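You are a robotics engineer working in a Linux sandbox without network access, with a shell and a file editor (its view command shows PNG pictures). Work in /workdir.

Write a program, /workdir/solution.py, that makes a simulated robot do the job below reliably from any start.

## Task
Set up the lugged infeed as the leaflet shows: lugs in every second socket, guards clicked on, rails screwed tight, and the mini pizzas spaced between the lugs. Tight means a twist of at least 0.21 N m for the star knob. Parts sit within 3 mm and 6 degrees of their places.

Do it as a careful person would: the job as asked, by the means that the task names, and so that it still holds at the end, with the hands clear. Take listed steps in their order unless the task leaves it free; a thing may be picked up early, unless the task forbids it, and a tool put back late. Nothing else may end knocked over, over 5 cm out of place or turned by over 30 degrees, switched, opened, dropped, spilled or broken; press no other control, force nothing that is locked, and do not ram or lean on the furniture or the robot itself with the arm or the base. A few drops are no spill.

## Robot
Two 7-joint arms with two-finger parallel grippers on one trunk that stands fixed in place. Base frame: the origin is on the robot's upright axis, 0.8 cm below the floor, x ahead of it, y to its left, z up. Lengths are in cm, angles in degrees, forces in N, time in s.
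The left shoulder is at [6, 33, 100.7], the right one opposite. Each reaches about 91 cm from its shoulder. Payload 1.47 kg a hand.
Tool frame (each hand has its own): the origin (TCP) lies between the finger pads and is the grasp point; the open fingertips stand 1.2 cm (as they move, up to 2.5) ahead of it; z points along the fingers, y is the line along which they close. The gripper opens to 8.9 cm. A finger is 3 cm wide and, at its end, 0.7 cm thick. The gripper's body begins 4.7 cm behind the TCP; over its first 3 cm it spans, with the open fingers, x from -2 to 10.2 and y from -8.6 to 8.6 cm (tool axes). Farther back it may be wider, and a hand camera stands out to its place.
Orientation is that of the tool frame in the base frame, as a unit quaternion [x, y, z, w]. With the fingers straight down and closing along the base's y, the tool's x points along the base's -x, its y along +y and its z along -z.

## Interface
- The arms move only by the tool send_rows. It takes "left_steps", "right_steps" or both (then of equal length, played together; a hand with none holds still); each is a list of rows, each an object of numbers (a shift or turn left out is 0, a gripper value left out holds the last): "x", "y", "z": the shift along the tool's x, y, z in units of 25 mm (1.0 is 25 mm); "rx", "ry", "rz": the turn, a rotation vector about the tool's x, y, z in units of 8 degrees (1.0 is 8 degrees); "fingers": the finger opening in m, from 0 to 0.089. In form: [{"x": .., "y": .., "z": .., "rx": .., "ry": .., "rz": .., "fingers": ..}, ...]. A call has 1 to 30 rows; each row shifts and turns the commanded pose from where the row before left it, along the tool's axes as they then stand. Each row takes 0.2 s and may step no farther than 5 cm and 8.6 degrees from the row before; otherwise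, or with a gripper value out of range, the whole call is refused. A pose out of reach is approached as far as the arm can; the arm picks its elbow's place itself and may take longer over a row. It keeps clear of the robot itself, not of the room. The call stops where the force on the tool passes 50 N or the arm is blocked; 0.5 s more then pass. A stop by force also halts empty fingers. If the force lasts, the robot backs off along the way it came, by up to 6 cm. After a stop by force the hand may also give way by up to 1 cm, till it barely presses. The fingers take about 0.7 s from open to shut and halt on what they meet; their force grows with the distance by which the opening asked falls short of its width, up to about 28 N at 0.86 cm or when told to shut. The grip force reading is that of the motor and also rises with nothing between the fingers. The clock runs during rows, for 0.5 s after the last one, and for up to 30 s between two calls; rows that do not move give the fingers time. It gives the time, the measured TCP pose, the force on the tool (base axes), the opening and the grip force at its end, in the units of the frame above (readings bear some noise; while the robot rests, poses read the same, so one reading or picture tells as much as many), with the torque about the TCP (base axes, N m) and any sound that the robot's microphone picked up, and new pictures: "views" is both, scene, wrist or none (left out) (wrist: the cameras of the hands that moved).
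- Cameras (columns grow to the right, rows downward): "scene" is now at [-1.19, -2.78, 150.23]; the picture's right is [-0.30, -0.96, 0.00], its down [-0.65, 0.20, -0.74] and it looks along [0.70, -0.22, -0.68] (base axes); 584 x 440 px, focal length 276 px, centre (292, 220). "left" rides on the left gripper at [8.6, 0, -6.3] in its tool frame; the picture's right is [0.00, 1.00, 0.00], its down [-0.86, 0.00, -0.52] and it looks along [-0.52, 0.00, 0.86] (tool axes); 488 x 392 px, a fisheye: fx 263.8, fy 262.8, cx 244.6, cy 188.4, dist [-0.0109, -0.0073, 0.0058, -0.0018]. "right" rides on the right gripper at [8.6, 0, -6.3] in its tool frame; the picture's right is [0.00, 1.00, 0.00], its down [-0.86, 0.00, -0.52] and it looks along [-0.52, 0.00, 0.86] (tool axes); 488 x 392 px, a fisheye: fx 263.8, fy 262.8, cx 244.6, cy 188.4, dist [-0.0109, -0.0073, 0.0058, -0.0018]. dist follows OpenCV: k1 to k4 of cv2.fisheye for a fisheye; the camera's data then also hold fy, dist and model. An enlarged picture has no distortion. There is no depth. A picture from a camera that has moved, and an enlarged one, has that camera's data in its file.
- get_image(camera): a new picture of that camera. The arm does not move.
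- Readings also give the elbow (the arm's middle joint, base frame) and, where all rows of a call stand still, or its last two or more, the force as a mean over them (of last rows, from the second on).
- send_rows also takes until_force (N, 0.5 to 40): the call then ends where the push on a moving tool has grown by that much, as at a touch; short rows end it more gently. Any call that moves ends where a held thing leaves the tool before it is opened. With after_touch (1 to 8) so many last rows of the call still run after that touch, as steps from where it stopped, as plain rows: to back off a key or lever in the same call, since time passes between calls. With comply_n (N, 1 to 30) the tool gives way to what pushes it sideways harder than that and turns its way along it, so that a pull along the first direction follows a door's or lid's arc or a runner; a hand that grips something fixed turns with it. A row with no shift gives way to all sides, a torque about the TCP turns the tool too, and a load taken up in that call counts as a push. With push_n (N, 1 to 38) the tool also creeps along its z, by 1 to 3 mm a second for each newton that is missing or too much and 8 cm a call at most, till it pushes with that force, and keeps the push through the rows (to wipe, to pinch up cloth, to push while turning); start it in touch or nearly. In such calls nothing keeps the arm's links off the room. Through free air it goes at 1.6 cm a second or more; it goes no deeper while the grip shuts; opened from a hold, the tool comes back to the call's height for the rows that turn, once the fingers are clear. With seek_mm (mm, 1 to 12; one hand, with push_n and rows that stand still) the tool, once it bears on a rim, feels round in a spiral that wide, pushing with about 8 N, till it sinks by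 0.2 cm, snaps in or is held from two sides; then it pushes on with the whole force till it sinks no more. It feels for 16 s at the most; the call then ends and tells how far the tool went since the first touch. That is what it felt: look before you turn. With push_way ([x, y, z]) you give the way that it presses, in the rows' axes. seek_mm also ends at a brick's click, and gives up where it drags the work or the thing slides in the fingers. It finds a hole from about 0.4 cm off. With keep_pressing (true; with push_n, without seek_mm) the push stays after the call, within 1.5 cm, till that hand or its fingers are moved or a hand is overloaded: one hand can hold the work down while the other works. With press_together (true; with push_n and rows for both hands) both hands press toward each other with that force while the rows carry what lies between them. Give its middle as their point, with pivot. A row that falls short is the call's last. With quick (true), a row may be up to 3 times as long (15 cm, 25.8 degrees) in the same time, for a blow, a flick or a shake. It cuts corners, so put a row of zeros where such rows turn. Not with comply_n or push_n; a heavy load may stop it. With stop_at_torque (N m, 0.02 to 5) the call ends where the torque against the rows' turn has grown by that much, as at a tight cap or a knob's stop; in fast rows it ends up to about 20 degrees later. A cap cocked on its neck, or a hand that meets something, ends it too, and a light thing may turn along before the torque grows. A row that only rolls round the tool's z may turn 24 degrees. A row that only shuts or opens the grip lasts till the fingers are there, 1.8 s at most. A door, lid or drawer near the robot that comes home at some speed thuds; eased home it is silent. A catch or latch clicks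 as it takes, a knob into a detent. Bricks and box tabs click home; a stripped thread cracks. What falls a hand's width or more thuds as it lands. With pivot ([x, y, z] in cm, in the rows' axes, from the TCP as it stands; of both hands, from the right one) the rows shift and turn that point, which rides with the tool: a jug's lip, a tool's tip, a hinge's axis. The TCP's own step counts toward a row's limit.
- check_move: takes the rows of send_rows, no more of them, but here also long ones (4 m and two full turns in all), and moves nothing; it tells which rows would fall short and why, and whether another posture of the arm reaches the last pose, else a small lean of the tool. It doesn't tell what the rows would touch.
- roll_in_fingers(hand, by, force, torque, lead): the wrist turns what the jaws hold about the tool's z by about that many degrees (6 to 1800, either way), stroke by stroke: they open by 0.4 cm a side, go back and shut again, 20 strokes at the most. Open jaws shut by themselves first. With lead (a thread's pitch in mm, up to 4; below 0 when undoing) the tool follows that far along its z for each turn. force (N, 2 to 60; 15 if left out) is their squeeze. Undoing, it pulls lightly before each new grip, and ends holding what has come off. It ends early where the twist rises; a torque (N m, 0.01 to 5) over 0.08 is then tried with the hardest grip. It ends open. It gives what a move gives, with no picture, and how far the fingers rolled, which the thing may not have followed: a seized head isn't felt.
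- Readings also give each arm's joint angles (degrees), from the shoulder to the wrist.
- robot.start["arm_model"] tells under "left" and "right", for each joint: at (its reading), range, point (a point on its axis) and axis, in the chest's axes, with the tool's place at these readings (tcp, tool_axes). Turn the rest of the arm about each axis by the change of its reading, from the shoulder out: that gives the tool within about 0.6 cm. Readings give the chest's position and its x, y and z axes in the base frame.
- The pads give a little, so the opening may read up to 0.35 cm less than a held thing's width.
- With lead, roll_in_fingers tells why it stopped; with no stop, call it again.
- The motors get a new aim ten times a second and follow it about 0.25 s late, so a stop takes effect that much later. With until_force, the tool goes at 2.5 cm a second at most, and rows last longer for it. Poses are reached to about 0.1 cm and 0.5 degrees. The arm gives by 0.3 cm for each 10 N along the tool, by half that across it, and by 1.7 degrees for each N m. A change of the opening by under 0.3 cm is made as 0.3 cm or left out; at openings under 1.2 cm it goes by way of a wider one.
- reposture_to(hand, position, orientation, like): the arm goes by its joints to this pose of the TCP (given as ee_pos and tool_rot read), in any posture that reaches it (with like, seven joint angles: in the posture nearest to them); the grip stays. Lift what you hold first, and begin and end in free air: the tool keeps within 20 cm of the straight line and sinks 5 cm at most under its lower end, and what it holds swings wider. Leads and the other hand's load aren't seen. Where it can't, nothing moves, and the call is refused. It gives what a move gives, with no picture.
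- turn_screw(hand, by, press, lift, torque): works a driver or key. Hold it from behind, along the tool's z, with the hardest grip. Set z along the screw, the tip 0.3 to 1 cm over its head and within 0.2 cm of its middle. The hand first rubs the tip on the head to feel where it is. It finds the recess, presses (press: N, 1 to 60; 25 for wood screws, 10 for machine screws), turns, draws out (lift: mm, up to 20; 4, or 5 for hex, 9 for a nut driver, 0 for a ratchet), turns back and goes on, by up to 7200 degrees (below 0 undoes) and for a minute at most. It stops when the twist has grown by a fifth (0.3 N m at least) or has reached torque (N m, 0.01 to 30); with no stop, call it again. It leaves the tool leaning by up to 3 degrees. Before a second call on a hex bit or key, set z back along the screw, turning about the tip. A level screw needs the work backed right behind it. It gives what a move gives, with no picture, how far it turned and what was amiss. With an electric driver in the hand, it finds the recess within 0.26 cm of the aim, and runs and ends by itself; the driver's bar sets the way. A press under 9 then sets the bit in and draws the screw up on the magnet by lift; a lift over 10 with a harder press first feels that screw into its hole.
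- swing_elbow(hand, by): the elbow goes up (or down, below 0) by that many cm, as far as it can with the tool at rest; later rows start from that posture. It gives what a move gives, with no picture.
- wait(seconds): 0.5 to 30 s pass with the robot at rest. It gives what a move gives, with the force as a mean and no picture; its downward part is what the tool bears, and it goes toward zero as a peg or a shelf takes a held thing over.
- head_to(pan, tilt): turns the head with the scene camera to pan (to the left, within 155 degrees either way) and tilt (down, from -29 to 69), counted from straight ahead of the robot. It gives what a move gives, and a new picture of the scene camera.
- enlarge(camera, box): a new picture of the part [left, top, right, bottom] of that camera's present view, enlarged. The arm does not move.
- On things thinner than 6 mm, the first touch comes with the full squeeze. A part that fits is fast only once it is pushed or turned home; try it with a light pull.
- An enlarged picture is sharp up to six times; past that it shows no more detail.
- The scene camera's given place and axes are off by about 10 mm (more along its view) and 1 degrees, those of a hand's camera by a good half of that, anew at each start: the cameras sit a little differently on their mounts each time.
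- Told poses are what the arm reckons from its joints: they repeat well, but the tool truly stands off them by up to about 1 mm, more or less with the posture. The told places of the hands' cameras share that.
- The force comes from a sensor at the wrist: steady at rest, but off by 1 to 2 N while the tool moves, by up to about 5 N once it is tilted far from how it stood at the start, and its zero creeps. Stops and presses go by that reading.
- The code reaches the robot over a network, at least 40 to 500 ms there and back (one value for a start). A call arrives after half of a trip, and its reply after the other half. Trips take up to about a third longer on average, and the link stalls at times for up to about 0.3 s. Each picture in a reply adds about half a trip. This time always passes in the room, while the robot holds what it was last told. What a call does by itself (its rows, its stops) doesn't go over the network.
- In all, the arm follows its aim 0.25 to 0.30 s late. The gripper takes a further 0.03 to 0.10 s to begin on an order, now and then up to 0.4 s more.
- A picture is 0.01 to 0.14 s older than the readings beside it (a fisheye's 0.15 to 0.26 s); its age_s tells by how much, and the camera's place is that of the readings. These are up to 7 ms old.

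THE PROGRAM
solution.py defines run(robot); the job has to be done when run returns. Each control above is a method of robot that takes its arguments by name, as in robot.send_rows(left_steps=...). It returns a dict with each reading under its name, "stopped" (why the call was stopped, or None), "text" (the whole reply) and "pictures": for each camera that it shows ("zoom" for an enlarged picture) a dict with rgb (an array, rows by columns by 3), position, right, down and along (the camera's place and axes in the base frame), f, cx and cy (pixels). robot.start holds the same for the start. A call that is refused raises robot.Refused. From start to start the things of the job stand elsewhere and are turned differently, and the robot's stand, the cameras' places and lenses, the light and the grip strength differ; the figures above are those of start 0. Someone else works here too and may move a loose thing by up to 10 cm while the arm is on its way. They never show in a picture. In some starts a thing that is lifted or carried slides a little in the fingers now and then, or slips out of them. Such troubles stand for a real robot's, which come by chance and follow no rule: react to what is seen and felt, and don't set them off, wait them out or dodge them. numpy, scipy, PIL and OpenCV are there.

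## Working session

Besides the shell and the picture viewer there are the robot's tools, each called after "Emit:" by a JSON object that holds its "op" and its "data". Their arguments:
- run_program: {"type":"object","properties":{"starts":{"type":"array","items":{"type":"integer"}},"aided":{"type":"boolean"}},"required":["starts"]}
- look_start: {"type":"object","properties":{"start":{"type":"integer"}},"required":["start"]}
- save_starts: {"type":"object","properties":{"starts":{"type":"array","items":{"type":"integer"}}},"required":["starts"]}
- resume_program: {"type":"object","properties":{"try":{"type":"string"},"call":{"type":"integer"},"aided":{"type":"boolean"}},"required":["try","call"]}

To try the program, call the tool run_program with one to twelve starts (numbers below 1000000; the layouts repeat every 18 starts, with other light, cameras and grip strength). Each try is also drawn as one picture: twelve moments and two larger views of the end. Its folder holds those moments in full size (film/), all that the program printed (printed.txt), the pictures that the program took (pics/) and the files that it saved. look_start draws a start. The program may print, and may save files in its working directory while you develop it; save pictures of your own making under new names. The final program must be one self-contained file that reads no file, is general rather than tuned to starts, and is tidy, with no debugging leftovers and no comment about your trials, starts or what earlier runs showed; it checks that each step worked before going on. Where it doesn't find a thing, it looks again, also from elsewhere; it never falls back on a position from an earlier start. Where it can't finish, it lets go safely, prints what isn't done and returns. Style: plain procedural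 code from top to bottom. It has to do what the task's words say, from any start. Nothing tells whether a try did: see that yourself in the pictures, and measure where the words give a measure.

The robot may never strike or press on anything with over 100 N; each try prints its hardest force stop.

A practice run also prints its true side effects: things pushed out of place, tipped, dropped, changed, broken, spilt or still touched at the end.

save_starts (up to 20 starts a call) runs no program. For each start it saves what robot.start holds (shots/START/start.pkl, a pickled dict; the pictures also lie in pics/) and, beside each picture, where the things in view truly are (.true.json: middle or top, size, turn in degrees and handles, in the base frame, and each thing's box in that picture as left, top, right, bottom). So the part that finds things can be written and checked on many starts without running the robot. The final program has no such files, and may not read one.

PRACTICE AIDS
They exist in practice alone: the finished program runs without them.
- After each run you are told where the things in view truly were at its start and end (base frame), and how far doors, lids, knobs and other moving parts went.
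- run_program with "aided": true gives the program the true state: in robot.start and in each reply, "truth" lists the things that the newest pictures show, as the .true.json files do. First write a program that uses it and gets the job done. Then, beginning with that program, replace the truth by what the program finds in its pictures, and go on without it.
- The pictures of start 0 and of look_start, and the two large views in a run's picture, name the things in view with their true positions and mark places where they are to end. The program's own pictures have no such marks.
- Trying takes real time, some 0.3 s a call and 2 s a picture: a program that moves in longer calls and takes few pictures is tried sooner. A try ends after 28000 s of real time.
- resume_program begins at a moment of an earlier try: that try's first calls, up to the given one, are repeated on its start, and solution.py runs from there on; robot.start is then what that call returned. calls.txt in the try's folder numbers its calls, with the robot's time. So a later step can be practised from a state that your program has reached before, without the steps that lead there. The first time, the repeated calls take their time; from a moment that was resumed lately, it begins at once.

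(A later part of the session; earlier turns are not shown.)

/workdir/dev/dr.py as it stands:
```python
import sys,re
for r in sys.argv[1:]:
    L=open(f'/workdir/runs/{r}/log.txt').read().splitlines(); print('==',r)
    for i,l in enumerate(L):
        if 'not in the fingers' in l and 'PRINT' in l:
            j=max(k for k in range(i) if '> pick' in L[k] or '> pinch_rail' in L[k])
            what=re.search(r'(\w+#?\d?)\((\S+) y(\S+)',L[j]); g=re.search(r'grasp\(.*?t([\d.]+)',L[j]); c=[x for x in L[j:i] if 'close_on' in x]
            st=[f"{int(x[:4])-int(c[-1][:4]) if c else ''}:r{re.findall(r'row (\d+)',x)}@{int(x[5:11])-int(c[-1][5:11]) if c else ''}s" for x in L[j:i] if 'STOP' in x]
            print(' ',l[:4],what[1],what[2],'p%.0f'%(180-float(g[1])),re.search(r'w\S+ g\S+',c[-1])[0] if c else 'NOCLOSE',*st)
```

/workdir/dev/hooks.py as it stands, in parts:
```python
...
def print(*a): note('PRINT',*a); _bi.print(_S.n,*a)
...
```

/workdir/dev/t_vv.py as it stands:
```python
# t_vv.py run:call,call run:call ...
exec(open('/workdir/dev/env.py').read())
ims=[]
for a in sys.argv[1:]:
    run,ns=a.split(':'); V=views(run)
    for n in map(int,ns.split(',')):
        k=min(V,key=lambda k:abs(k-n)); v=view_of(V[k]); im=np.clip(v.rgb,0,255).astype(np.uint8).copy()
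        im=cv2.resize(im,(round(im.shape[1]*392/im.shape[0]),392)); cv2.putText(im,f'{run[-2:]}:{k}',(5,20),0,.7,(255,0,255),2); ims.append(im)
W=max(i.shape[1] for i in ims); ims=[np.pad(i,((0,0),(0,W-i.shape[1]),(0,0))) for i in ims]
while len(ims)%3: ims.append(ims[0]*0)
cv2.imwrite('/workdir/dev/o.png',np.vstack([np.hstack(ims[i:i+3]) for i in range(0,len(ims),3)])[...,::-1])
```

Emit:
{"op": "run_program", "data": {"starts": [72,73,74,75,77,78,79,80], "aided": true}}

```text
start 72: the program ran to its end; ended at 3779 s after 1891 calls; force stops 0; side effects: lug knob on the floor; picture: runs/038_start72/film.png
truly, at the start (base frame, cm): pusher lug middle [61.8, 25.0, 76.8], turned -96.0 degrees; pusher lug middle [61.2, 20.0, 76.8], turned -96.0 degrees; pusher lug middle [66.2, 24.5, 76.8], turned -96.0 degrees; pusher lug middle [65.7, 19.5, 76.8], turned -96.0 degrees; pusher lug middle [70.7, 24.0, 76.8], turned -96.0 degrees; pusher lug middle [70.2, 19.0, 76.8], turned -96.0 degrees; guide rail middle [84.9, 6.4, 74.7], turned -88.0 degrees; guide rail middle [80.2, -40.2, 74.7], turned -96.0 degrees; pepperoni mini pizza middle [52.5, -55.2, 75.6], turned -105.0 degrees; spinach mini pizza middle [65.8, -67.2, 75.6], turned -55.0 degrees; pepperoni mini pizza middle [50.3, -62.9, 75.6], turned -5.0 degrees; spinach mini pizza middle [60.2, -57.3, 75.6], turned 45.0 degrees; pepperoni mini pizza middle [67.9, -59.4, 75.6], turned 95.0 degrees; sprocket guard middle [53.6, 5.3, 74.9], turned -97.0 degrees; sprocket guard middle [50.5, -31.0, 74.9], turned -33.0 degrees; star knob middle [54.0, -18.4, 75.3], turned -90.0 degrees
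truly, at the end (base frame, cm): pusher lug middle [66.2, -12.7, 79.5], turned -95.0 degrees; pusher lug middle [63.0, -42.6, 79.5], turned 84.0 degrees; pusher lug middle [65.2, -22.7, 79.5], turned -96.0 degrees; pusher lug middle [68.4, 7.2, 79.5], turned 84.0 degrees; pusher lug middle [64.1, -32.6, 79.5], turned -95.0 degrees; pusher lug middle [67.3, -2.8, 79.5], turned -96.0 degrees; guide rail middle [60.0, -17.1, 79.7], turned -96.0 degrees; guide rail middle [71.2, -18.2, 79.7], turned 84.0 degrees; pepperoni mini pizza middle [67.9, 2.3, 79.8], turned -89.0 degrees; spinach mini pizza middle [64.7, -27.7, 79.8], turned -25.0 degrees; pepperoni mini pizza middle [63.7, -37.6, 79.8], turned 25.0 degrees; spinach mini pizza middle [66.7, -7.6, 79.8], turned 73.0 degrees; pepperoni mini pizza middle [65.6, -17.7, 79.8], turned 110.0 degrees; sprocket guard middle [68.8, 11.0, 79.9], turned -96.0 degrees; sprocket guard middle [62.6, -46.4, 79.9], turned -96.0 degrees; star knob middle [70.5, -33.3, 80.8], turned -33.0 degrees
124 Trying again, since the part is not in the fingers.
150 Trying again, since the part is not in the fingers.
209 Trying again, since the part is not in the fingers.
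466 Trying again, since the part is not in the fingers.
515 Trying again, since the part is not in the fingers.
667 Trying again, since the part is not in the fingers.
711 Trying again, since the part is not in the fingers.
732 Trying again, since the part is not in the fingers.
994 Trying again, since the part is not in the fingers.
1036 Trying again, since the part is not in the fingers.
1062 Trying again, since the part is not in the fingers.
1733 FAILED a knob was not found
1742 Trying again, since the part is not in the fingers.
1886 The infeed is set up.

start 73: the program ran to its end; ended at 4362 s after 1887 calls; force stops 0; side effects: lug knob on the floor; mini pizza broken; picture: runs/038_start73/film.png
truly, at the start (base frame, cm): pusher lug middle [58.9, 36.3, 77.6], turned -91.0 degrees; pusher lug middle [58.8, 31.3, 77.6], turned -91.0 degrees; pusher lug middle [63.4, 36.3, 77.6], turned -91.0 degrees; pusher lug middle [63.3, 31.3, 77.6], turned -91.0 degrees; pusher lug middle [67.9, 36.2, 77.6], turned -91.0 degrees; pusher lug middle [67.8, 31.2, 77.6], turned -91.0 degrees; guide rail middle [82.2, 22.4, 75.4], turned -99.0 degrees; guide rail middle [83.6, -33.1, 75.4], turned -89.0 degrees; pepperoni mini pizza middle [57.1, -46.5, 76.3], turned -90.0 degrees; spinach mini pizza middle [73.1, -54.6, 76.3], turned -40.0 degrees; pepperoni mini pizza middle [57.1, -54.5, 76.3], turned 10.0 degrees; spinach mini pizza middle [65.1, -46.6, 76.3], turned 60.0 degrees; pepperoni mini pizza middle [73.1, -46.6, 76.3], turned 110.0 degrees; sprocket guard middle [54.8, 14.0, 75.7], turned -85.0 degrees; sprocket guard middle [51.8, -26.8, 75.7], turned -88.0 degrees; star knob middle [55.3, 24.2, 76.0], turned 88.0 degrees
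truly, at the end (base frame, cm): pusher lug middle [67.2, 19.2, 80.3], turned -91.0 degrees; pusher lug middle [66.9, -10.8, 80.3], turned -91.0 degrees; pusher lug middle [67.1, 9.2, 80.3], turned -90.0 degrees; pusher lug middle [66.8, -20.8, 80.3], turned -91.0 degrees; pusher lug middle [67.0, -0.8, 80.3], turned -90.0 degrees; pusher lug middle [66.7, -30.8, 80.3], turned 90.0 degrees; guide rail middle [61.4, -5.6, 80.4], turned -90.0 degrees; guide rail middle [72.5, -5.8, 80.4], turned 89.0 degrees; pepperoni mini pizza middle [67.1, -5.8, 80.0], turned -74.0 degrees; spinach mini pizza middle [66.9, -15.7, 80.5], turned -30.0 degrees; pepperoni mini pizza middle [66.8, -25.9, 80.5], turned 25.0 degrees; spinach mini pizza middle [67.2, 4.3, 80.5], turned 75.0 degrees; pepperoni mini pizza middle [67.1, 14.3, 80.5], turned 173.0 degrees; sprocket guard middle [67.3, 23.1, 80.7], turned 89.0 degrees; sprocket guard middle [66.7, -34.7, 80.7], turned 89.0 degrees; star knob middle [73.6, 9.1, 81.5], turned 106.0 degrees
124 Trying again, since the part is not in the fingers.
151 Trying again, since the part is not in the fingers.
180 Trying again, since the part is not in the fingers.
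394 Trying again, since the part is not in the fingers.
421 Trying again, since the guard is not where it was.
447 Trying again, since the part is not in the fingers.
472 Trying again, since the part is not in the fingers.
535 Trying again, since the part is not in the fingers.
660 Trying again, since the part is not in the fingers.
879 Trying again, since the part is not in the fingers.
1641 FAILED a knob was not found
1674 Trying again, since the part is not in the fingers.
1699 Trying again, since the part is not in the fingers.
1724 Trying again, since the part is not in the fingers.
1882 The infeed is set up.

start 74: the program ran to its end; ended at 4865 s after 2196 calls; force stops 0; side effects: none; picture: runs/038_start74/film.png
truly, at the start (base frame, cm): pusher lug middle [57.7, 41.1, 76.0], turned -87.0 degrees; pusher lug middle [58.0, 36.1, 76.0], turned -87.0 degrees; pusher lug middle [62.2, 41.3, 76.0], turned -87.0 degrees; pusher lug middle [62.5, 36.3, 76.0], turned -87.0 degrees; pusher lug middle [66.7, 41.6, 76.0], turned -87.0 degrees; pusher lug middle [67.0, 36.6, 76.0], turned -87.0 degrees; guide rail middle [81.5, 28.3, 73.9], turned -78.0 degrees; guide rail middle [88.1, -20.6, 73.9], turned -88.0 degrees; pepperoni mini pizza middle [61.6, -42.8, 74.8], turned -90.0 degrees; spinach mini pizza middle [77.6, -50.8, 74.8], turned -40.0 degrees; pepperoni mini pizza middle [61.6, -50.8, 74.8], turned 10.0 degrees; spinach mini pizza middle [69.6, -42.8, 74.8], turned 60.0 degrees; pepperoni mini pizza middle [77.6, -42.8, 74.8], turned 110.0 degrees; sprocket guard middle [55.0, 17.1, 74.1], turned -70.0 degrees; sprocket guard middle [57.5, -15.2, 74.1], turned -84.0 degrees; star knob middle [51.7, 26.8, 74.5], turned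 -160.0 degrees
truly, at the end (base frame, cm): pusher lug middle [67.2, 24.6, 78.7], turned -87.0 degrees; pusher lug middle [69.4, -15.4, 78.7], turned -87.0 degrees; pusher lug middle [67.7, 14.6, 78.7], turned -87.0 degrees; pusher lug middle [69.9, -25.4, 78.8], turned -87.0 degrees; pusher lug middle [68.2, 4.6, 78.8], turned 93.0 degrees; pusher lug middle [68.8, -5.4, 78.7], turned -87.0 degrees; guide rail middle [62.9, -0.8, 78.9], turned -87.0 degrees; guide rail middle [74.1, 0.0, 78.9], turned 93.0 degrees; pepperoni mini pizza middle [67.6, 19.5, 79.0], turned 57.0 degrees; spinach mini pizza middle [69.1, -10.4, 79.0], turned -26.0 degrees; pepperoni mini pizza middle [69.6, -20.3, 80.2], turned 19.0 degrees; spinach mini pizza middle [68.1, 9.6, 79.0], turned 75.0 degrees; pepperoni mini pizza middle [68.7, -0.3, 79.0], turned 109.0 degrees; sprocket guard middle [67.0, 28.5, 79.1], turned -87.0 degrees; sprocket guard middle [70.1, -29.3, 79.1], turned -87.0 degrees; star knob middle [62.9, -15.7, 80.0], turned -133.0 degrees
159 Trying again, since the part is not in the fingers.
222 Trying again, since the part is not in the fingers.
324 Trying again, since the part is not in the fingers.
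456 Trying again, since the part is not in the fingers.
524 Trying again, since the part is not in the fingers.
669 Trying again, since the part is not in the fingers.
820 Trying again, since the part is not in the fingers.
873 Trying again, since the part is not in the fingers.
1985 FAILED a knob was not found
2015 Trying again, since the part is not in the fingers.
2040 Trying again, since the part is not in the fingers.
2191 The infeed is set up.

start 75: the program ran to its end; ended at 12066 s after 4283 calls; force stops 0; side effects: none; picture: runs/038_start75/film.png
truly, at the start (base frame, cm): pusher lug middle [63.4, 30.7, 76.1], turned -96.0 degrees; pusher lug middle [62.8, 25.7, 76.1], turned -96.0 degrees; pusher lug middle [67.9, 30.2, 76.1], turned -96.0 degrees; pusher lug middle [67.3, 25.2, 76.1], turned -96.0 degrees; pusher lug middle [72.3, 29.7, 76.1], turned -96.0 degrees; pusher lug middle [71.8, 24.7, 76.1], turned -96.0 degrees; guide rail middle [86.8, 9.8, 74.0], turned -91.0 degrees; guide rail middle [79.7, -41.2, 74.0], turned -103.0 degrees; pepperoni mini pizza middle [50.5, -50.2, 74.9], turned -35.0 degrees; spinach mini pizza middle [66.4, -61.6, 74.9], turned -46.0 degrees; pepperoni mini pizza middle [50.5, -60.0, 74.9], turned 4.0 degrees; spinach mini pizza middle [59.2, -52.8, 74.9], turned 54.0 degrees; pepperoni mini pizza middle [67.2, -53.6, 74.9], turned 104.0 degrees; sprocket guard middle [54.3, 8.6, 74.2], turned -117.0 degrees; sprocket guard middle [52.1, -23.0, 74.2], turned -16.0 degrees; star knob middle [56.9, 20.2, 74.6], turned 141.0 degrees
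truly, at the end (base frame, cm): pusher lug middle [69.9, 12.8, 78.8], turned -97.0 degrees; pusher lug middle [66.5, -17.0, 78.8], turned -96.0 degrees; pusher lug middle [68.8, 2.9, 78.8], turned -96.0 degrees; pusher lug middle [65.4, -26.9, 78.8], turned -96.0 degrees; pusher lug middle [67.7, -7.1, 78.8], turned -97.0 degrees; pusher lug middle [64.2, -36.9, 78.8], turned -96.0 degrees; guide rail middle [61.5, -11.3, 79.0], turned -96.0 degrees; guide rail middle [72.7, -12.6, 79.0], turned 83.0 degrees; pepperoni mini pizza middle [69.3, 7.9, 79.1], turned -19.0 degrees; spinach mini pizza middle [66.1, -21.8, 79.1], turned -31.0 degrees; pepperoni mini pizza middle [64.8, -30.9, 79.1], turned 28.0 degrees; spinach mini pizza middle [68.2, -2.0, 79.1], turned 69.0 degrees; pepperoni mini pizza middle [67.1, -12.0, 79.1], turned 104.0 degrees; sprocket guard middle [70.3, 16.7, 79.2], turned 84.0 degrees; sprocket guard middle [63.8, -40.7, 79.2], turned -97.0 degrees; star knob middle [58.9, -26.2, 80.1], turned 154.0 degrees
127 Trying again, since the part is not in the fingers.
180 Trying again, since the part is not in the fingers.
203 Trying again, since the part is not in the fingers.
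246 Trying again, since the part is not in the fingers.
469 Trying again, since the guard is not where it was.
551 Trying again, since the part is not in the fingers.
771 Trying again, since the part is not in the fingers.
846 Trying again, since the part is not in the fingers.
1857 FAILED a knob could not be fitted
1885 Trying again, since the knob is not where it was.
3125 Trying again, since the knob is not where it was.
3767 FAILED a knob could not be fitted
3918 Trying again, since the pizza is not where it was.
4278 FAILED a pizza could not be fitted
4278 Stopped, since a pizza could not be fitted. Not done: pizzas.

start 77: the program ran to its end; ended at 2780 s after 1589 calls; force stops 0; side effects: none; picture: runs/038_start77/film.png
truly, at the start (base frame, cm): pusher lug middle [56.7, 48.0, 77.2], turned -88.0 degrees; pusher lug middle [56.9, 43.0, 77.2], turned -88.0 degrees; pusher lug middle [61.2, 48.2, 77.2], turned -88.0 degrees; pusher lug middle [61.4, 43.2, 77.2], turned -88.0 degrees; pusher lug middle [65.7, 48.3, 77.2], turned -88.0 degrees; pusher lug middle [65.9, 43.3, 77.2], turned -88.0 degrees; guide rail middle [80.8, 32.9, 75.1], turned -81.0 degrees; guide rail middle [82.1, -19.4, 75.1], turned -88.0 degrees; pepperoni mini pizza middle [56.8, -33.4, 75.9], turned -102.0 degrees; spinach mini pizza middle [70.8, -44.4, 75.9], turned -52.0 degrees; pepperoni mini pizza middle [55.2, -41.2, 75.9], turned -2.0 degrees; spinach mini pizza middle [64.6, -35.0, 75.9], turned 48.0 degrees; pepperoni mini pizza middle [72.5, -36.6, 75.9], turned 98.0 degrees; sprocket guard middle [52.1, 21.5, 75.3], turned -59.0 degrees; sprocket guard middle [52.7, -11.3, 75.3], turned -45.0 degrees; star knob middle [55.0, 2.3, 75.6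], turned -67.0 degrees
truly, at the end (base frame, cm): pusher lug middle [66.1, 21.3, 79.9], turned -89.0 degrees; pusher lug middle [66.7, 1.3, 79.9], turned -90.0 degrees; pusher lug middle [66.4, 11.3, 79.9], turned -88.0 degrees; pusher lug middle [67.0, -8.7, 79.9], turned -88.0 degrees; pusher lug middle [65.8, 31.3, 79.9], turned -89.0 degrees; pusher lug middle [67.3, -18.7, 79.9], turned -88.0 degrees; guide rail middle [72.2, 6.4, 80.0], turned 92.0 degrees; guide rail middle [60.8, 6.2, 80.0], turned -88.0 degrees; pepperoni mini pizza middle [65.9, 26.4, 80.1], turned -26.0 degrees; spinach mini pizza middle [66.9, -3.6, 80.1], turned -36.0 degrees; pepperoni mini pizza middle [67.2, -13.6, 80.1], turned 13.0 degrees; spinach mini pizza middle [66.2, 16.4, 80.1], turned 58.0 degrees; pepperoni mini pizza middle [66.7, 6.3, 80.1], turned 99.0 degrees; sprocket guard middle [65.6, 35.2, 80.3], turned 92.0 degrees; sprocket guard middle [67.4, -22.6, 80.3], turned 92.0 degrees; star knob middle [73.5, -8.5, 81.1], turned -32.0 degrees
121 Trying again, since the part is not in the fingers.
223 Trying again, since the part is not in the fingers.
267 Trying again, since the part is not in the fingers.
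375 Trying again, since the part is not in the fingers.
472 Trying again, since the part is not in the fingers.
809 Trying again, since the part is not in the fingers.
834 Trying again, since the knob is not where it was.
1299 Trying again, since the part is not in the fingers.
1324 Trying again, since the part is not in the fingers.
1346 Trying again, since the part is not in the fingers.
1391 Trying again, since the part is not in the fingers.
1413 Trying again, since the part is not in the fingers.
1437 Trying again, since the part is not in the fingers.
1483 Trying again, since the part is not in the fingers.
1584 The infeed is set up.

start 78: the program ran to its end; ended at 3368 s after 1983 calls; force stops 1, the hardest at 50 N; side effects: none; picture: runs/038_start78/film.png
truly, at the start (base frame, cm): pusher lug middle [57.1, 33.9, 76.5], turned -86.0 degrees; pusher lug middle [57.4, 28.9, 76.5], turned -86.0 degrees; pusher lug middle [61.5, 34.3, 76.5], turned -86.0 degrees; pusher lug middle [61.9, 29.3, 76.5], turned -86.0 degrees; pusher lug middle [66.0, 34.6, 76.5], turned -86.0 degrees; pusher lug middle [66.4, 29.6, 76.5], turned -86.0 degrees; guide rail middle [83.8, 17.3, 74.4], turned -86.0 degrees; guide rail middle [86.6, -29.4, 74.4], turned -95.0 degrees; pepperoni mini pizza middle [58.0, -52.3, 75.2], turned -81.0 degrees; spinach mini pizza middle [76.6, -58.1, 75.2], turned 173.0 degrees; pepperoni mini pizza middle [59.3, -60.2, 75.2], turned 19.0 degrees; spinach mini pizza middle [65.9, -51.0, 75.2], turned 69.0 degrees; pepperoni mini pizza middle [73.8, -49.6, 75.2], turned 119.0 degrees; sprocket guard middle [55.7, 9.6, 74.6], turned -84.0 degrees; sprocket guard middle [56.3, -18.6, 74.6], turned -94.0 degrees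; star knob middle [52.6, -3.8, 74.9], turned -152.0 degrees
truly, at the end (base frame, cm): pusher lug middle [66.8, 17.6, 79.2], turned -86.0 degrees; pusher lug middle [69.1, -12.3, 79.2], turned -86.0 degrees; pusher lug middle [67.6, 7.6, 79.2], turned -86.0 degrees; pusher lug middle [69.8, -22.3, 79.2], turned -86.0 degrees; pusher lug middle [68.3, -2.3, 79.2], turned -86.0 degrees; pusher lug middle [70.5, -32.3, 79.2], turned -86.0 degrees; guide rail middle [63.0, -7.7, 79.3], turned -86.0 degrees; guide rail middle [74.3, -6.8, 79.3], turned 94.0 degrees; pepperoni mini pizza middle [68.7, -7.3, 79.4], turned -40.0 degrees; spinach mini pizza middle [69.4, -17.2, 79.4], turned -158.0 degrees; pepperoni mini pizza middle [70.3, -27.2, 79.4], turned 49.0 degrees; spinach mini pizza middle [67.9, 2.7, 79.4], turned 83.0 degrees; pepperoni mini pizza middle [67.3, 12.6, 79.4], turned 135.0 degrees; sprocket guard middle [66.5, 21.5, 79.6], turned -86.0 degrees; sprocket guard middle [70.8, -36.1, 79.6], turned -86.0 degrees; star knob middle [61.1, 7.2, 80.4], turned -50.0 degrees
129 Trying again, since the part is not in the fingers.
155 Trying again, since the part is not in the fingers.
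180 Trying again, since the part is not in the fingers.
379 Trying again, since the part is not in the fingers.
411 Trying again, since the part is not in the fingers.
524 Trying again, since the part is not in the fingers.
945 Trying again, since the part is not in the fingers.
1164 Trying again, since the knob is not where it was.
1188 Trying again, since the part is not in the fingers.
1827 Trying again, since the part is not in the fingers.
1854 Trying again, since the part is not in the fingers.
1896 Trying again, since the part is not in the fingers.
1978 The infeed is set up.

start 79: the program ran to its end; ended at 3538 s after 1793 calls; force stops 2, the hardest at 71 N; side effects: none; picture: runs/038_start79/film.png
truly, at the start (base frame, cm): pusher lug middle [59.2, 31.6, 77.8], turned -93.0 degrees; pusher lug middle [58.9, 26.6, 77.8], turned -93.0 degrees; pusher lug middle [63.7, 31.4, 77.8], turned -93.0 degrees; pusher lug middle [63.4, 26.4, 77.8], turned -93.0 degrees; pusher lug middle [68.2, 31.2, 77.8], turned -93.0 degrees; pusher lug middle [67.9, 26.2, 77.8], turned -93.0 degrees; guide rail middle [83.8, 17.0, 75.7], turned -100.0 degrees; guide rail middle [79.6, -34.5, 75.7], turned -87.0 degrees; pepperoni mini pizza middle [51.6, -50.8, 76.6], turned -86.0 degrees; spinach mini pizza middle [68.1, -57.7, 76.6], turned -36.0 degrees; pepperoni mini pizza middle [52.1, -58.8, 76.6], turned 14.0 degrees; spinach mini pizza middle [59.6, -50.3, 76.6], turned 64.0 degrees; pepperoni mini pizza middle [67.6, -49.7, 76.6], turned 114.0 degrees; sprocket guard middle [51.3, 8.2, 75.9], turned -98.0 degrees; sprocket guard middle [51.8, -26.7, 75.9], turned -102.0 degrees; star knob middle [54.7, 1.1, 76.3], turned 167.0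 degrees
truly, at the end (base frame, cm): pusher lug middle [66.9, 14.2, 80.5], turned -91.0 degrees; pusher lug middle [65.5, -15.7, 80.5], turned -93.0 degrees; pusher lug middle [66.4, 4.3, 80.5], turned -93.0 degrees; pusher lug middle [65.0, -25.7, 80.5], turned -93.0 degrees; pusher lug middle [66.0, -5.7, 80.5], turned -93.0 degrees; pusher lug middle [64.6, -35.7, 80.5], turned 87.0 degrees; guide rail middle [60.1, -10.5, 80.7], turned -92.0 degrees; guide rail middle [71.4, -11.0, 80.7], turned 87.0 degrees; pepperoni mini pizza middle [65.8, -10.7, 80.8], turned -71.0 degrees; spinach mini pizza middle [65.3, -20.6, 80.8], turned -173.0 degrees; pepperoni mini pizza middle [64.8, -30.7, 80.8], turned 44.0 degrees; spinach mini pizza middle [66.3, -0.7, 80.8], turned 140.0 degrees; pepperoni mini pizza middle [66.8, 9.2, 80.8], turned 128.0 degrees; sprocket guard middle [67.1, 18.1, 80.9], turned 87.0 degrees; sprocket guard middle [64.4, -39.6, 80.9], turned -93.0 degrees; star knob middle [72.9, 4.0, 81.8], turned 174.0 degrees
144 Trying again, since the part is not in the fingers.
173 Trying again, since the part is not in the fingers.
198 Trying again, since the part is not in the fingers.
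220 Trying again, since the part is not in the fingers.
455 Trying again, since the part is not in the fingers.
482 Trying again, since the part is not in the fingers.
621 Trying again, since the part is not in the fingers.
1189 Trying again, since the part is not in the fingers.
1608 FAILED a knob was not found
1683 Trying again, since the part is not in the fingers.
1710 Trying again, since the part is not in the fingers.
1788 The infeed is set up.

start 80: the program ran to its end; ended at 3834 s after 2022 calls; force stops 0; side effects: lug knob on the floor; picture: runs/038_start80/film.png
truly, at the start (base frame, cm): pusher lug middle [58.6, 39.3, 77.5], turned -91.0 degrees; pusher lug middle [58.6, 34.3, 77.5], turned -91.0 degrees; pusher lug middle [63.1, 39.2, 77.5], turned -91.0 degrees; pusher lug middle [63.1, 34.2, 77.5], turned -91.0 degrees; pusher lug middle [67.6, 39.2, 77.5], turned -91.0 degrees; pusher lug middle [67.6, 34.2, 77.5], turned -91.0 degrees; guide rail middle [82.4, 26.2, 75.3], turned -89.0 degrees; guide rail middle [85.7, -20.4, 75.3], turned -93.0 degrees; pepperoni mini pizza middle [51.8, -43.9, 76.2], turned 160.0 degrees; spinach mini pizza middle [68.9, -52.4, 76.2], turned -151.0 degrees; pepperoni mini pizza middle [53.6, -52.4, 76.2], turned 13.0 degrees; spinach mini pizza middle [61.3, -44.1, 76.2], turned 63.0 degrees; pepperoni mini pizza middle [69.3, -43.7, 76.2], turned 113.0 degrees; sprocket guard middle [54.9, 15.8, 75.6], turned 72.0 degrees; sprocket guard middle [53.3, -20.7, 75.6], turned -85.0 degrees; star knob middle [55.2, -11.7, 75.9], turned 173.0 degrees
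truly, at the end (base frame, cm): pusher lug middle [66.9, 12.2, 80.2], turned -91.0 degrees; pusher lug middle [66.6, -7.8, 80.2], turned -91.0 degrees; pusher lug middle [66.8, 2.2, 80.2], turned -91.0 degrees; pusher lug middle [66.6, -17.8, 80.2], turned -91.0 degrees; pusher lug middle [67.0, 22.2, 80.2], turned -91.0 degrees; pusher lug middle [66.5, -27.8, 80.2], turned -90.0 degrees; guide rail middle [61.1, -2.7, 80.3], turned -90.0 degrees; guide rail middle [72.4, -2.8, 80.3], turned 90.0 degrees; pepperoni mini pizza middle [66.8, -2.8, 80.4], turned 174.0 degrees; spinach mini pizza middle [66.5, -12.8, 80.4], turned -138.0 degrees; pepperoni mini pizza middle [66.5, -22.7, 80.4], turned 28.0 degrees; spinach mini pizza middle [66.9, 7.2, 80.4], turned 78.0 degrees; pepperoni mini pizza middle [66.9, 17.3, 80.4], turned -147.0 degrees; sprocket guard middle [67.0, 26.1, 80.6], turned 89.0 degrees; sprocket guard middle [66.5, -31.7, 80.6], turned -91.0 degrees; star knob middle [73.1, -17.9, 81.4], turned -128.0 degrees
199 Trying again, since the part is not in the fingers.
295 Trying again, since the part is not in the fingers.
321 Trying again, since the part is not in the fingers.
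343 Trying again, since the part is not in the fingers.
482 Trying again, since the part is not in the fingers.
515 Trying again, since the part is not in the fingers.
609 Trying again, since the part is not in the fingers.
975 Trying again, since the part is not in the fingers.
1002 Trying again, since the part is not in the fingers.
1733 FAILED a knob was not found
1746 Trying again, since the part is not in the fingers.
1798 Trying again, since the part is not in the fingers.
2017 The infeed is set up.
```

```bash
cd /workdir && for s in 72 73 74 75 77 78 79 80; do echo == $s; python3 - <<P
import re
L=open('runs/038_start$s/log.txt').read().splitlines()
k=[i for i,l in enumerate(L) if '> fit . knob' in l][0]; e=[i for i,l in enumerate(L) if '> fit . pizza' in l][0]
n=0
for i in range(k,e):
    if 'PRINT' in L[i] and 'fingers' in L[i]:
        j=max(q for q in range(i) if '> put' in L[q] or '> pick' in L[q])
        m=re.search(r'(knob\S*\([^)]*\)).*?(end\(\S+)',L[j])
        at=[re.search(r'at\([^)]*\)',x)[0] for x in L[i:i+6] if 'let_go' in x][:1]
        now=[x[:4]+x[12:].strip() for x in L[i:i+60] if 'now knob' in x][:1]
        print(L[i][:4],m.groups() if m else L[j][:90],at,now)
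    if 'STOP' in L[i] and 'force' in L[i]: print(L[i][:150])
P
done; ls runs | awk -F_ '{print $1}' | uniq -c | tail -16; python3 dev/dr.py $(cd runs; ls -d 034_* 02[5-9]_*) | grep -v == | awk '{print $2}' | sort | uniq -c
```

```text
== 72
 994 ('knob(7.30,-16.14,-4.70 y122.5 t0.0)', 'end(15.00,-6.55,0.72') ['at(11.67,-10.62,8.25 y155.4 t180.0)'] ['1009now knob#6(4.12,-18.65,-4.70 y100.6 t0.0)']
1036 ('knob#6(7.99,-14.00,-4.70 y-177.9 t0.0)', 'end(21.00,-13.36,-2.92') ['at(7.99,-15.68,5.07 y156.2 t147.2)'] ['1051now knob#5(7.31,-17.32,-4.37 y119.0 t33.7)']
1062 ('knob#5(7.25,-17.24,-4.37 y120.8 t33.7)', 'end(8.00,-14.00,-4.70') ['at(10.50,-15.78,5.63 y134.9 t156.6)'] ['1086now knob#5(-12.16,0.67,0.30 y90.3 t0.0)?0.52']
== 73
 879 ('knob(13.03,-16.01,-4.70 y103.6 t0.0)', 'end(15.00,-6.55,0.72') ['at(14.95,-6.62,10.97 y-180.0 t179.8)'] [' 904now knob(-9.20,-11.97,-4.70 y65.0 t0.0)']
== 74
 820 ('knob(25.50,-14.83,-4.70 y104.3 t0.0)', 'end(15.00,6.55,0.72') ['at(18.11,0.91,11.02 y149.9 t173.0)'] [' 838now knob#6(23.08,-0.31,0.30 y96.0 t0.0)?0.64']
 873 ('knob(-7.29,-15.40,-4.70 y111.2 t0.0)', 'end(15.00,6.55,0.72') ['at(-2.80,-11.82,9.59 y121.2 t172.5)'] [' 890now knob(-2.80,-11.07,-4.70 y118.9 t0.0)']
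== 75
 771 ('knob(2.44,-11.31,-4.70 y164.4 t0.0)', 'end(15.00,6.55,0.72') ['at(3.54,-9.68,9.72 y111.2 t179.9)'] [' 786now knob#5(7.50,-7.62,0.30 y90.6 t0.0)?0.60']
 846 ('knob(29.92,-14.37,-4.70 y85.5 t0.0)', 'end(15.00,6.55,0.72') ['at(18.45,1.71,11.22 y158.2 t179.9)'] [' 864now knob#6(20.67,1.42,0.30 y90.5 t0.0)?0.83']
== 77
 809 ('knob(9.88,-17.05,-4.70 y64.0 t0.0)', 'end(15.00,-6.55,0.72') ['at(13.93,-8.91,9.48 y179.3 t179.8)'] [' 825now knob(12.61,-11.17,-4.70 y104.6 t0.0)']
== 78
 945 ('knob(2.38,-12.64,-4.70 y80.5 t0.0)', 'end(15.00,6.55,0.72') ['at(3.36,-11.45,8.97 y86.2 t175.9)'] [' 961now knob(2.51,-12.43,-4.70 y83.7 t0.0)']
1188 ('knob(33.65,-11.43,-4.70 y59.4 t0.0)', 'end(15.00,-6.55,0.72') ['at(22.48,-8.50,9.43 y155.8 t179.8)'] ['1203now knob#6(28.19,-13.73,-4.42 y122.4 t4.4)']
== 79
1189 ('knob(-29.57,-15.51,-4.70 y75.8 t0.0)', 'end(-15.00,-6.55,0.72') ['at(-18.31,-8.47,10.90 y133.6 t179.9)'] ['1204now knob#5(-21.80,-7.61,0.30 y89.4 t0.0)?0.56']
1523   3020      STOP stopped in row 4 (right hand): the force on the tool passed its limit at 71 N (the readings are from after the stop); the comman
1540   3052      STOP stopped (right hand): the force on the tool passed its limit at 66 N (the readings are from after the stop); the commanded pose 
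== 80
 975 ('knob(3.40,-11.06,-4.70 y133.4 t0.0)', 'end(15.00,-6.55,0.72') ['at(6.13,-10.11,9.42 y113.2 t179.9)'] [' 992now knob(4.41,-10.77,-4.70 y146.0 t0.0)']
1002 ('knob(4.48,-10.76,-4.70 y145.9 t0.0)', 'end(15.00,-6.55,0.72') ['at(7.51,-9.58,9.37 y116.8 t179.8)'] ['1018now knob#5(11.41,-7.66,0.30 y90.2 t0.0)?0.62']
      6 023
      1 024
      8 025
      1 026
     12 027
      1 028
      8 029
      1 030
      6 031
      1 032
      4 033
     10 034
      1 035
      1 036
      1 037
      8 038
     15 guard
      1 guard#4
     11 knob
      2 knob#6
     20 lug
     34 lug#0
      2 lug#1
     20 pizza
     25 rail
```

```bash
cd /workdir && python3 - <<'P'
import glob,re,collections
C=collections.Counter(); N=0; rows=[]
for d in sorted(glob.glob('runs/0*')):
    try: L=open(d+'/log.txt').read()
    except: continue
    if 'FORCED' in L or '> fit . pizza' not in L or '> fit . lug' not in L: continue
    N+=1; L=L.splitlines()
    for i,l in enumerate(L):
        if 'PRINT' in l and 'not in the fingers' in l and any('left the tool' in x for x in L[i-3:i]):
            j=max(k for k in range(i) if '> pick' in L[k] or '> pinch_rail' in L[k]); w=re.search(r'(\w+#?\d?)\(',L[j])[1]; C[w]+=1
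            c=[x for x in L[j:i] if 'close_on' in x]
            if 'knob' in w: rows.append((d,l[:4],[re.search(r'at\([^)]*\)',x)[0] for x in c[-1:]+L[i:i+6] if 'let_go' in x or 'close_on' in x],[x[:4]+x[12:].strip() for x in L[i:i+60] if 'now knob' in x][:1],L[-3][12:60]))
print(N,C)
for r in rows: print(r)
P
python3 dev/summ.py 038_start74 038_start75 038_start79 | grep "knob\|==" | cut -c1-900
```

```text
31 Counter({'lug': 6, 'pizza': 5, 'rail': 5, 'knob': 4, 'lug#0': 2, 'guard': 1})
('runs/029_start47', ' 752', ['at(-9.65,-13.48,-0.44 y119.6 t150.0)', 'at(-9.04,-12.63,9.63 y126.7 t151.7)'], [' 767now knob#5(-6.22,-20.84,-4.70 y-135.2 t0.0)?0.54'], ' let_go right 10.09  -> None at(20.02,-6.83,11.3')
('runs/029_start51', '1188', ['at(-8.96,-16.54,-0.94 y48.0 t179.6)', 'at(-11.72,-11.97,7.19 y94.9 t179.6)'], ['1205now knob(-10.81,-13.37,-4.70 y80.1 t0.0)'], ' let_go right 10.08  -> None at(20.03,-6.92,11.1')
('runs/029_start53', '1289', ['at(-27.41,-13.69,-0.80 y151.2 t179.9)', 'at(-24.77,-9.49,9.79 y163.7 t179.7)'], ['1306now knob(-26.50,-12.13,-4.70 y156.4 t0.0)'], ' let_go right 10.08  -> None at(19.99,-8.18,13.2')
('runs/029_start54', ' 932', ['at(29.40,-15.10,-0.80 y53.7 t180.0)', 'at(14.02,-12.20,9.09 y108.2 t179.9)'], [' 947now knob#5(12.42,-14.54,-4.71 y-121.6 t30.2)'], ' let_go right 10.09  -> None at(20.02,-6.83,11.1')
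== 038_start74Traceback (most recent call last):
  File "/workdir/dev/summ.py", line 17, in <module>
    elif b.startswith(('> drag_r','> carry_r','> seat_r')): out+=' ['+b[2]+b.split('rleg[w')[1].split(' end')[0]+']'
                                                                           ~~~~~~~~~~~~~~~~~^^^
IndexError: list index out of range
```

```bash
cd /workdir && sed -i "s/out+=' \['+b\[2\]+b.split('rleg\[w')\[1\].split(' end')\[0\]+'\]'/out+=' ['+b[2]+']'/" dev/summ.py && python3 dev/summ.py 038_start74 038_start75 038_start79 | grep "knob\|==" | sed 's/++*/+/g' | cut -c1-700; python3 dev/t_vv.py 038_start74:826,831,836 038_start75:777,852,859 038_start79:1195,1199,1202
```

```text
== 038_start74
810 fit . knob 15,7: [r8] <819 STOP stopped in row 14: FORCED the held thing> <820 the part is not in the fingers.> L E0.60 L L L E0.19 L [r8] <872 STOP stopped in row 6: FORCED the held thing > <873 the part is not in the fingers.> L E0.79 E0.00 L E0.78 E0.00 E0.00 L L L [r8] 0.10+ T-0.16+.02+.04+.05+.03+.15+.12+.05+.09+-.12+-.01+-.08+-.05+.27+.27+.54
1189 fit . knob 15,-7: L L L E0.00 E0.41 L [r12] 0.06+ T-0.07+.05+.03+.08+.20+.34+.36
1345 fit . knob -15,7: L E0.00 L L L [l0] 0.07+ T0.17+.13+.18+.20+.16+.11+.24+.34+.28+.29+.24+.30+.32+.20
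1542 fit . knob -15,-7: L L L E0.00 L L L L L E0.25 E0.40 L E0.08 L E0.00 L L L L L L L E0.00 L E0.45 L E0.00 E0.00 L L E0.00 L L L E0.17 L E0.08 L E0.00 L E0.18 L L L L L L E0.00 E0.00 L E0.46 L E0.00 L L E0.00 L L L E0.21 E0.08 L E0.08 L L E0.20 L L L L L <1985 PRINT FAILED a knob was not found>
2195   4865  END verdict lugx6 0.09/4 guardx2 0.08/0 railx2 0.10/0 knobx1 0.13/0 pizzax5 1.21/44
== 038_start75
761 fit . knob 15,7: [r0] <770 STOP stopped in row 3: FORCED the held thing > <771 the part is not in the fingers.> L E0.43 E0.51 E0.57 E0.39 E0.36 L L L L [r0] <845 STOP stopped in row 15: FORCED the held thing> <846 the part is not in the fingers.> L E0.58 L L L <882 REFUSED reposture_to it found no way there; n> E0.39 L E0.20 [r0] 0.21+ T-0.13+.07+.10+.11+.09+.25+.17+.24+.36
1040 fit . knob 15,-7: L L L E0.26 L [r8] 0.07+ T0.04+.04+.06+.24+.25+.18+.28+.22+.18+.30
1204 fit . knob -15,7: L L L L L L L L L L L E0.35 L E0.27 L L L E0.05 L L E0.92 E0.58 L L E0.31 L E0.16 [r0] L L L L [r0] FREE knob(2.51,-10.63,-3.89 y100.4 t66.3) 1 DISLODGE q0.69 0.04 L E0.76 L E0.74 L L L [r0] L E0.73 L L L [r0] L L L E0.73 L [r0] L E0.74 L L L [r0] L E0.75 L L L [r0] L E0.73 L L L [r0] L E0.74 L L L [r0] L E0.73 L L L [r0] L E0.75 L L L [r0] L E0.72 L L L [r0] L E0.73 L L L [r0] L E0.74 L L L [r0] L E0.75 L L L [r0] L E0.75 L L L [r0] L E0.77 L L L [r0] L E0.75 L L L [r0] L E0.75 L L L [r0] L E0.74 L L L [r0] <1857 PRINT FAILED a knob could not be fitted>
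1857 fit . knob -15,-7: L L L [r0] <1885 the knob is not where it was.> L E0.75 L E0.75 L L L [r0] L E0.69 L L L [r4] q0.71 0.23 q0.66 L E0.77 L L L [r0] L L L E0.57 L L E0.22 L L E0.26 L L L L L L L L E0.39 L L L L E0.61 L [r0] q0.58 0.09 q0.65 L L L E0.78 L E0.37 [r0] L L L E0.74 L [r0] L L L E0.56 L L E0.07 L E0.23 E0.48 L E0.25 <2307 REFUSED reposture_to it found no way there; n> <2308 the arm was blocked; the commanded pose is no> <2315 REFUSED reposture_to it found no way there; n> <2323 REFUSED reposture_to it found no way there; n> E0.24 L L L L L E0.39 L L L L L E0.59 L L L L E0.11 L E0.47 L E0.15 L L <2450 REFUSED reposture_to it found no way there; n> <2458 REFUSED reposture_to it
4282  12065  END verdict lugx6 0.06/3 guardx2 0.08/0 railx2 0.11/0 knobx1 0.13/0 pizzax5 1.00/0
== 038_start79
687 fit . knob 15,7: [r0] 0.15+ T-0.15+.07+.12+.13+.27+.25+.24+.34+.26+.37
825 fit . knob 15,-7: [r0] 0.10+ T-0.06+.14+.12+.21+.29+.25+.25+.14+.28+.16
961 fit . knob -15,7: [l16] 0.33+ 0.22+ 0.17+ T0.07+.10+.05+.16+.12+.04+.24+.29+.26+.22+.08
1180 fit . knob -15,-7: [l0] thud, thud <1188 STOP stopped in row 12: FORCED the held thing> <1189 the part is not in the fingers.> L E0.28 E0.29 E0.25 L L L L L L L E0.15 <1262 REFUSED reposture_to it found no way there; n> <1263 the arm was blocked; the commanded pose is no> <1270 REFUSED reposture_to it found no way there; n> <1272 the arm was blocked; the commanded pose is no> <1276 REFUSED reposture_to it found no way there; n> E0.31 <1290 REFUSED reposture_to it found no way there; n> <1292 the arm was blocked (hand on something outsid> <1294 the arm was blocked (hand on something outsid> E0.41 L L L L L E0.29 E0.33 L L L L L L E0.18 L L L L L E0.14 <1400 REFUSED reposture_to it found 
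1792   3538  END verdict lugx6 0.06/0 guardx2 0.06/0 railx2 0.09/0 knobx1 0.14/0 pizzax5 0.16/0
```

View /workdir/dev/o.png

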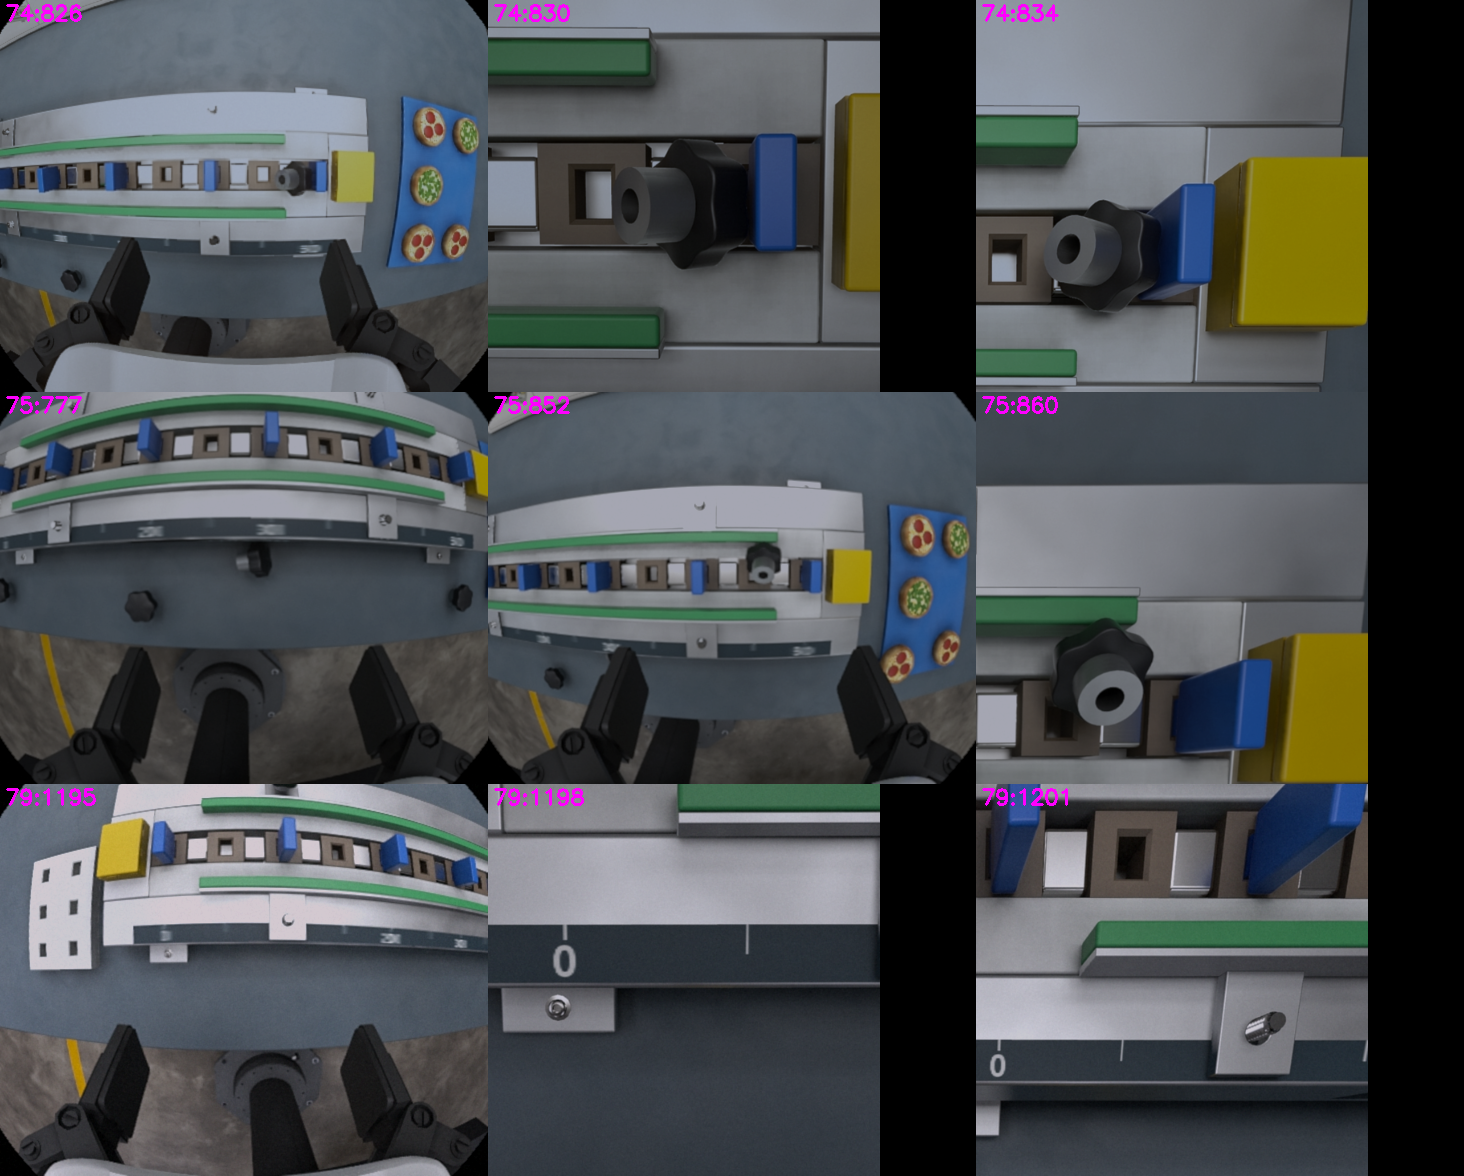

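```bash
cd /workdir && awk '$1>=1256 && $1<=1296' runs/038_start79/log.txt | grep -v "note_parts\| q \| parts \|true" | cut -c1-250; echo; awk '$1>=1515 && $1<=1545' runs/038_start79/log.txt | grep -v "note_parts\| q \| parts \|true" | cut -c1-250; grep -n "def viewpoint" -A22 src/b_views.py
```

```text
1257   2239     travel left (57.85,7.01,87.40 y-2.7 t155.0) 4.80  -> None at(-17.29,-8.76,7.66 y90.2 t155.0) F[0.58 0.43 0.  ] T[-0.03  0.04 -0.01] w8.88 g0.1 J[ 40  16 -12 122 -21  21  44]
1257   2239    go left (57.85,7.01,87.40 y-2.7 t155.0) 8.90  -> None at(-17.29,-8.76,7.66 y90.2 t155.0) F[0.58 0.43 0.  ] T[-0.03  0.04 -0.01] w8.88 g0.1 J[ 40  16 -12 122 -21  21  44]
1258   2239    best_posture list3 (65.73,-10.70,79.70 y-92.7 t0.0) knob#6(-23.18,0.28,0.30 y174.0 t0.0)?0.66  -> (0.15,(-23.30,-0.18,0.30 y-124.2 t0.0),knob#6) 
1258   2239   examine . knob#6(-23.18,0.28,0.30 y174.0 t0.0)?0.66 0.66  -> None 
1258   2239       now knob#6(-23.18,0.28,0.30 y174.0 t0.0)?0.66
1262   2256     REFUSED reposture_to it found no way there; nothing moved
1263   2262     STOP stopped in row 27 (right hand): the arm was blocked; the commanded pose is now the measured one
1270   2269      REFUSED reposture_to it found no way there; nothing moved
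1272   2271      STOP stopped in row 4 (right hand): the arm was blocked; the commanded pose is now the measured one
1276   2277      REFUSED reposture_to it found no way there; nothing moved
1281   2280    best_posture list3 (65.75,-10.66,79.62 y-92.6 t0.0) knob#6(-8.14,33.86,-4.70 y107.0 t0.0)?0.53  -> (0.31,(-7.80,33.41,-4.85 y144.6 t16.6),knob#6) 
1281   2280   examine . knob#6(-8.14,33.86,-4.70 y107.0 t0.0)?0.53 0.66  -> None 
1281   2280       now knob#6(-8.14,33.86,-4.70 y107.0 t0.0)?0.53
1286   2301    go right (92.41,-8.42,87.16 y-23.0 t113.9) 8.90  -> None at(-3.39,26.36,7.57 y69.3 t114.0) F[1.74 3.68 0.8 ] T[-0.36  0.08  0.33] w8.83 g0.0 J[ 12 108 158  24 176  30  40]
1290   2303      REFUSED reposture_to it found no way there; nothing moved
1292   2305      STOP stopped in row 2 (right hand): the arm was blocked (hand on something outside); the commanded pose is now the measured one
1294   2308      STOP stopped in row 7 (right hand): the arm was blocked (hand on something outside); the commanded pose is now the measured one
1295   2308    best_posture list3 (65.75,-10.66,79.62 y-92.6 t0.0) knob(-3.45,31.73,-4.70 y103.9 t0.0)?0.52  -> (0.41,(-2.61,29.70,-0.30 y95.6 t12.7),knob) 
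1295   2308   examine . knob(-3.45,31.73,-4.70 y103.9 t0.0)?0.52 0.66  -> None 
1295   2308       now knob(-3.45,31.73,-4.70 y103.9 t0.0)?0.52

1516   3006     REFUSED reposture_to it found no way there; nothing moved
1517   3013     STOP stopped in row 26 (right hand): the arm was blocked; the commanded pose is now the measured one
1523   3020      STOP stopped in row 4 (right hand): the force on the tool passed its limit at 71 N (the readings are from after the stop); the commanded pose is now the me
1524   3020      REFUSED reposture_to it found no way there; nothing moved
1532   3027      REFUSED reposture_to it found no way there; nothing moved
1537   3031    best_posture list3 (65.75,-10.66,79.62 y-92.6 t0.0) knob#6(-8.27,33.99,-4.70 y108.5 t0.0)?0.54  -> (0.44,(-6.91,31.47,1.17 y-98.6 t27.5),knob#5) 
1537   3031   examine . knob#6(-8.27,33.99,-4.70 y108.5 t0.0)?0.54 0.50  -> None 
1537   3031       now knob#6(-8.27,33.99,-4.70 y108.5 t0.0)?0.54
1540   3052      STOP stopped (right hand): the force on the tool passed its limit at 66 N (the readings are from after the stop); the commanded pose is now the measured on
1543   3053     REFUSED reposture_to it found no way there; nothing moved
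```

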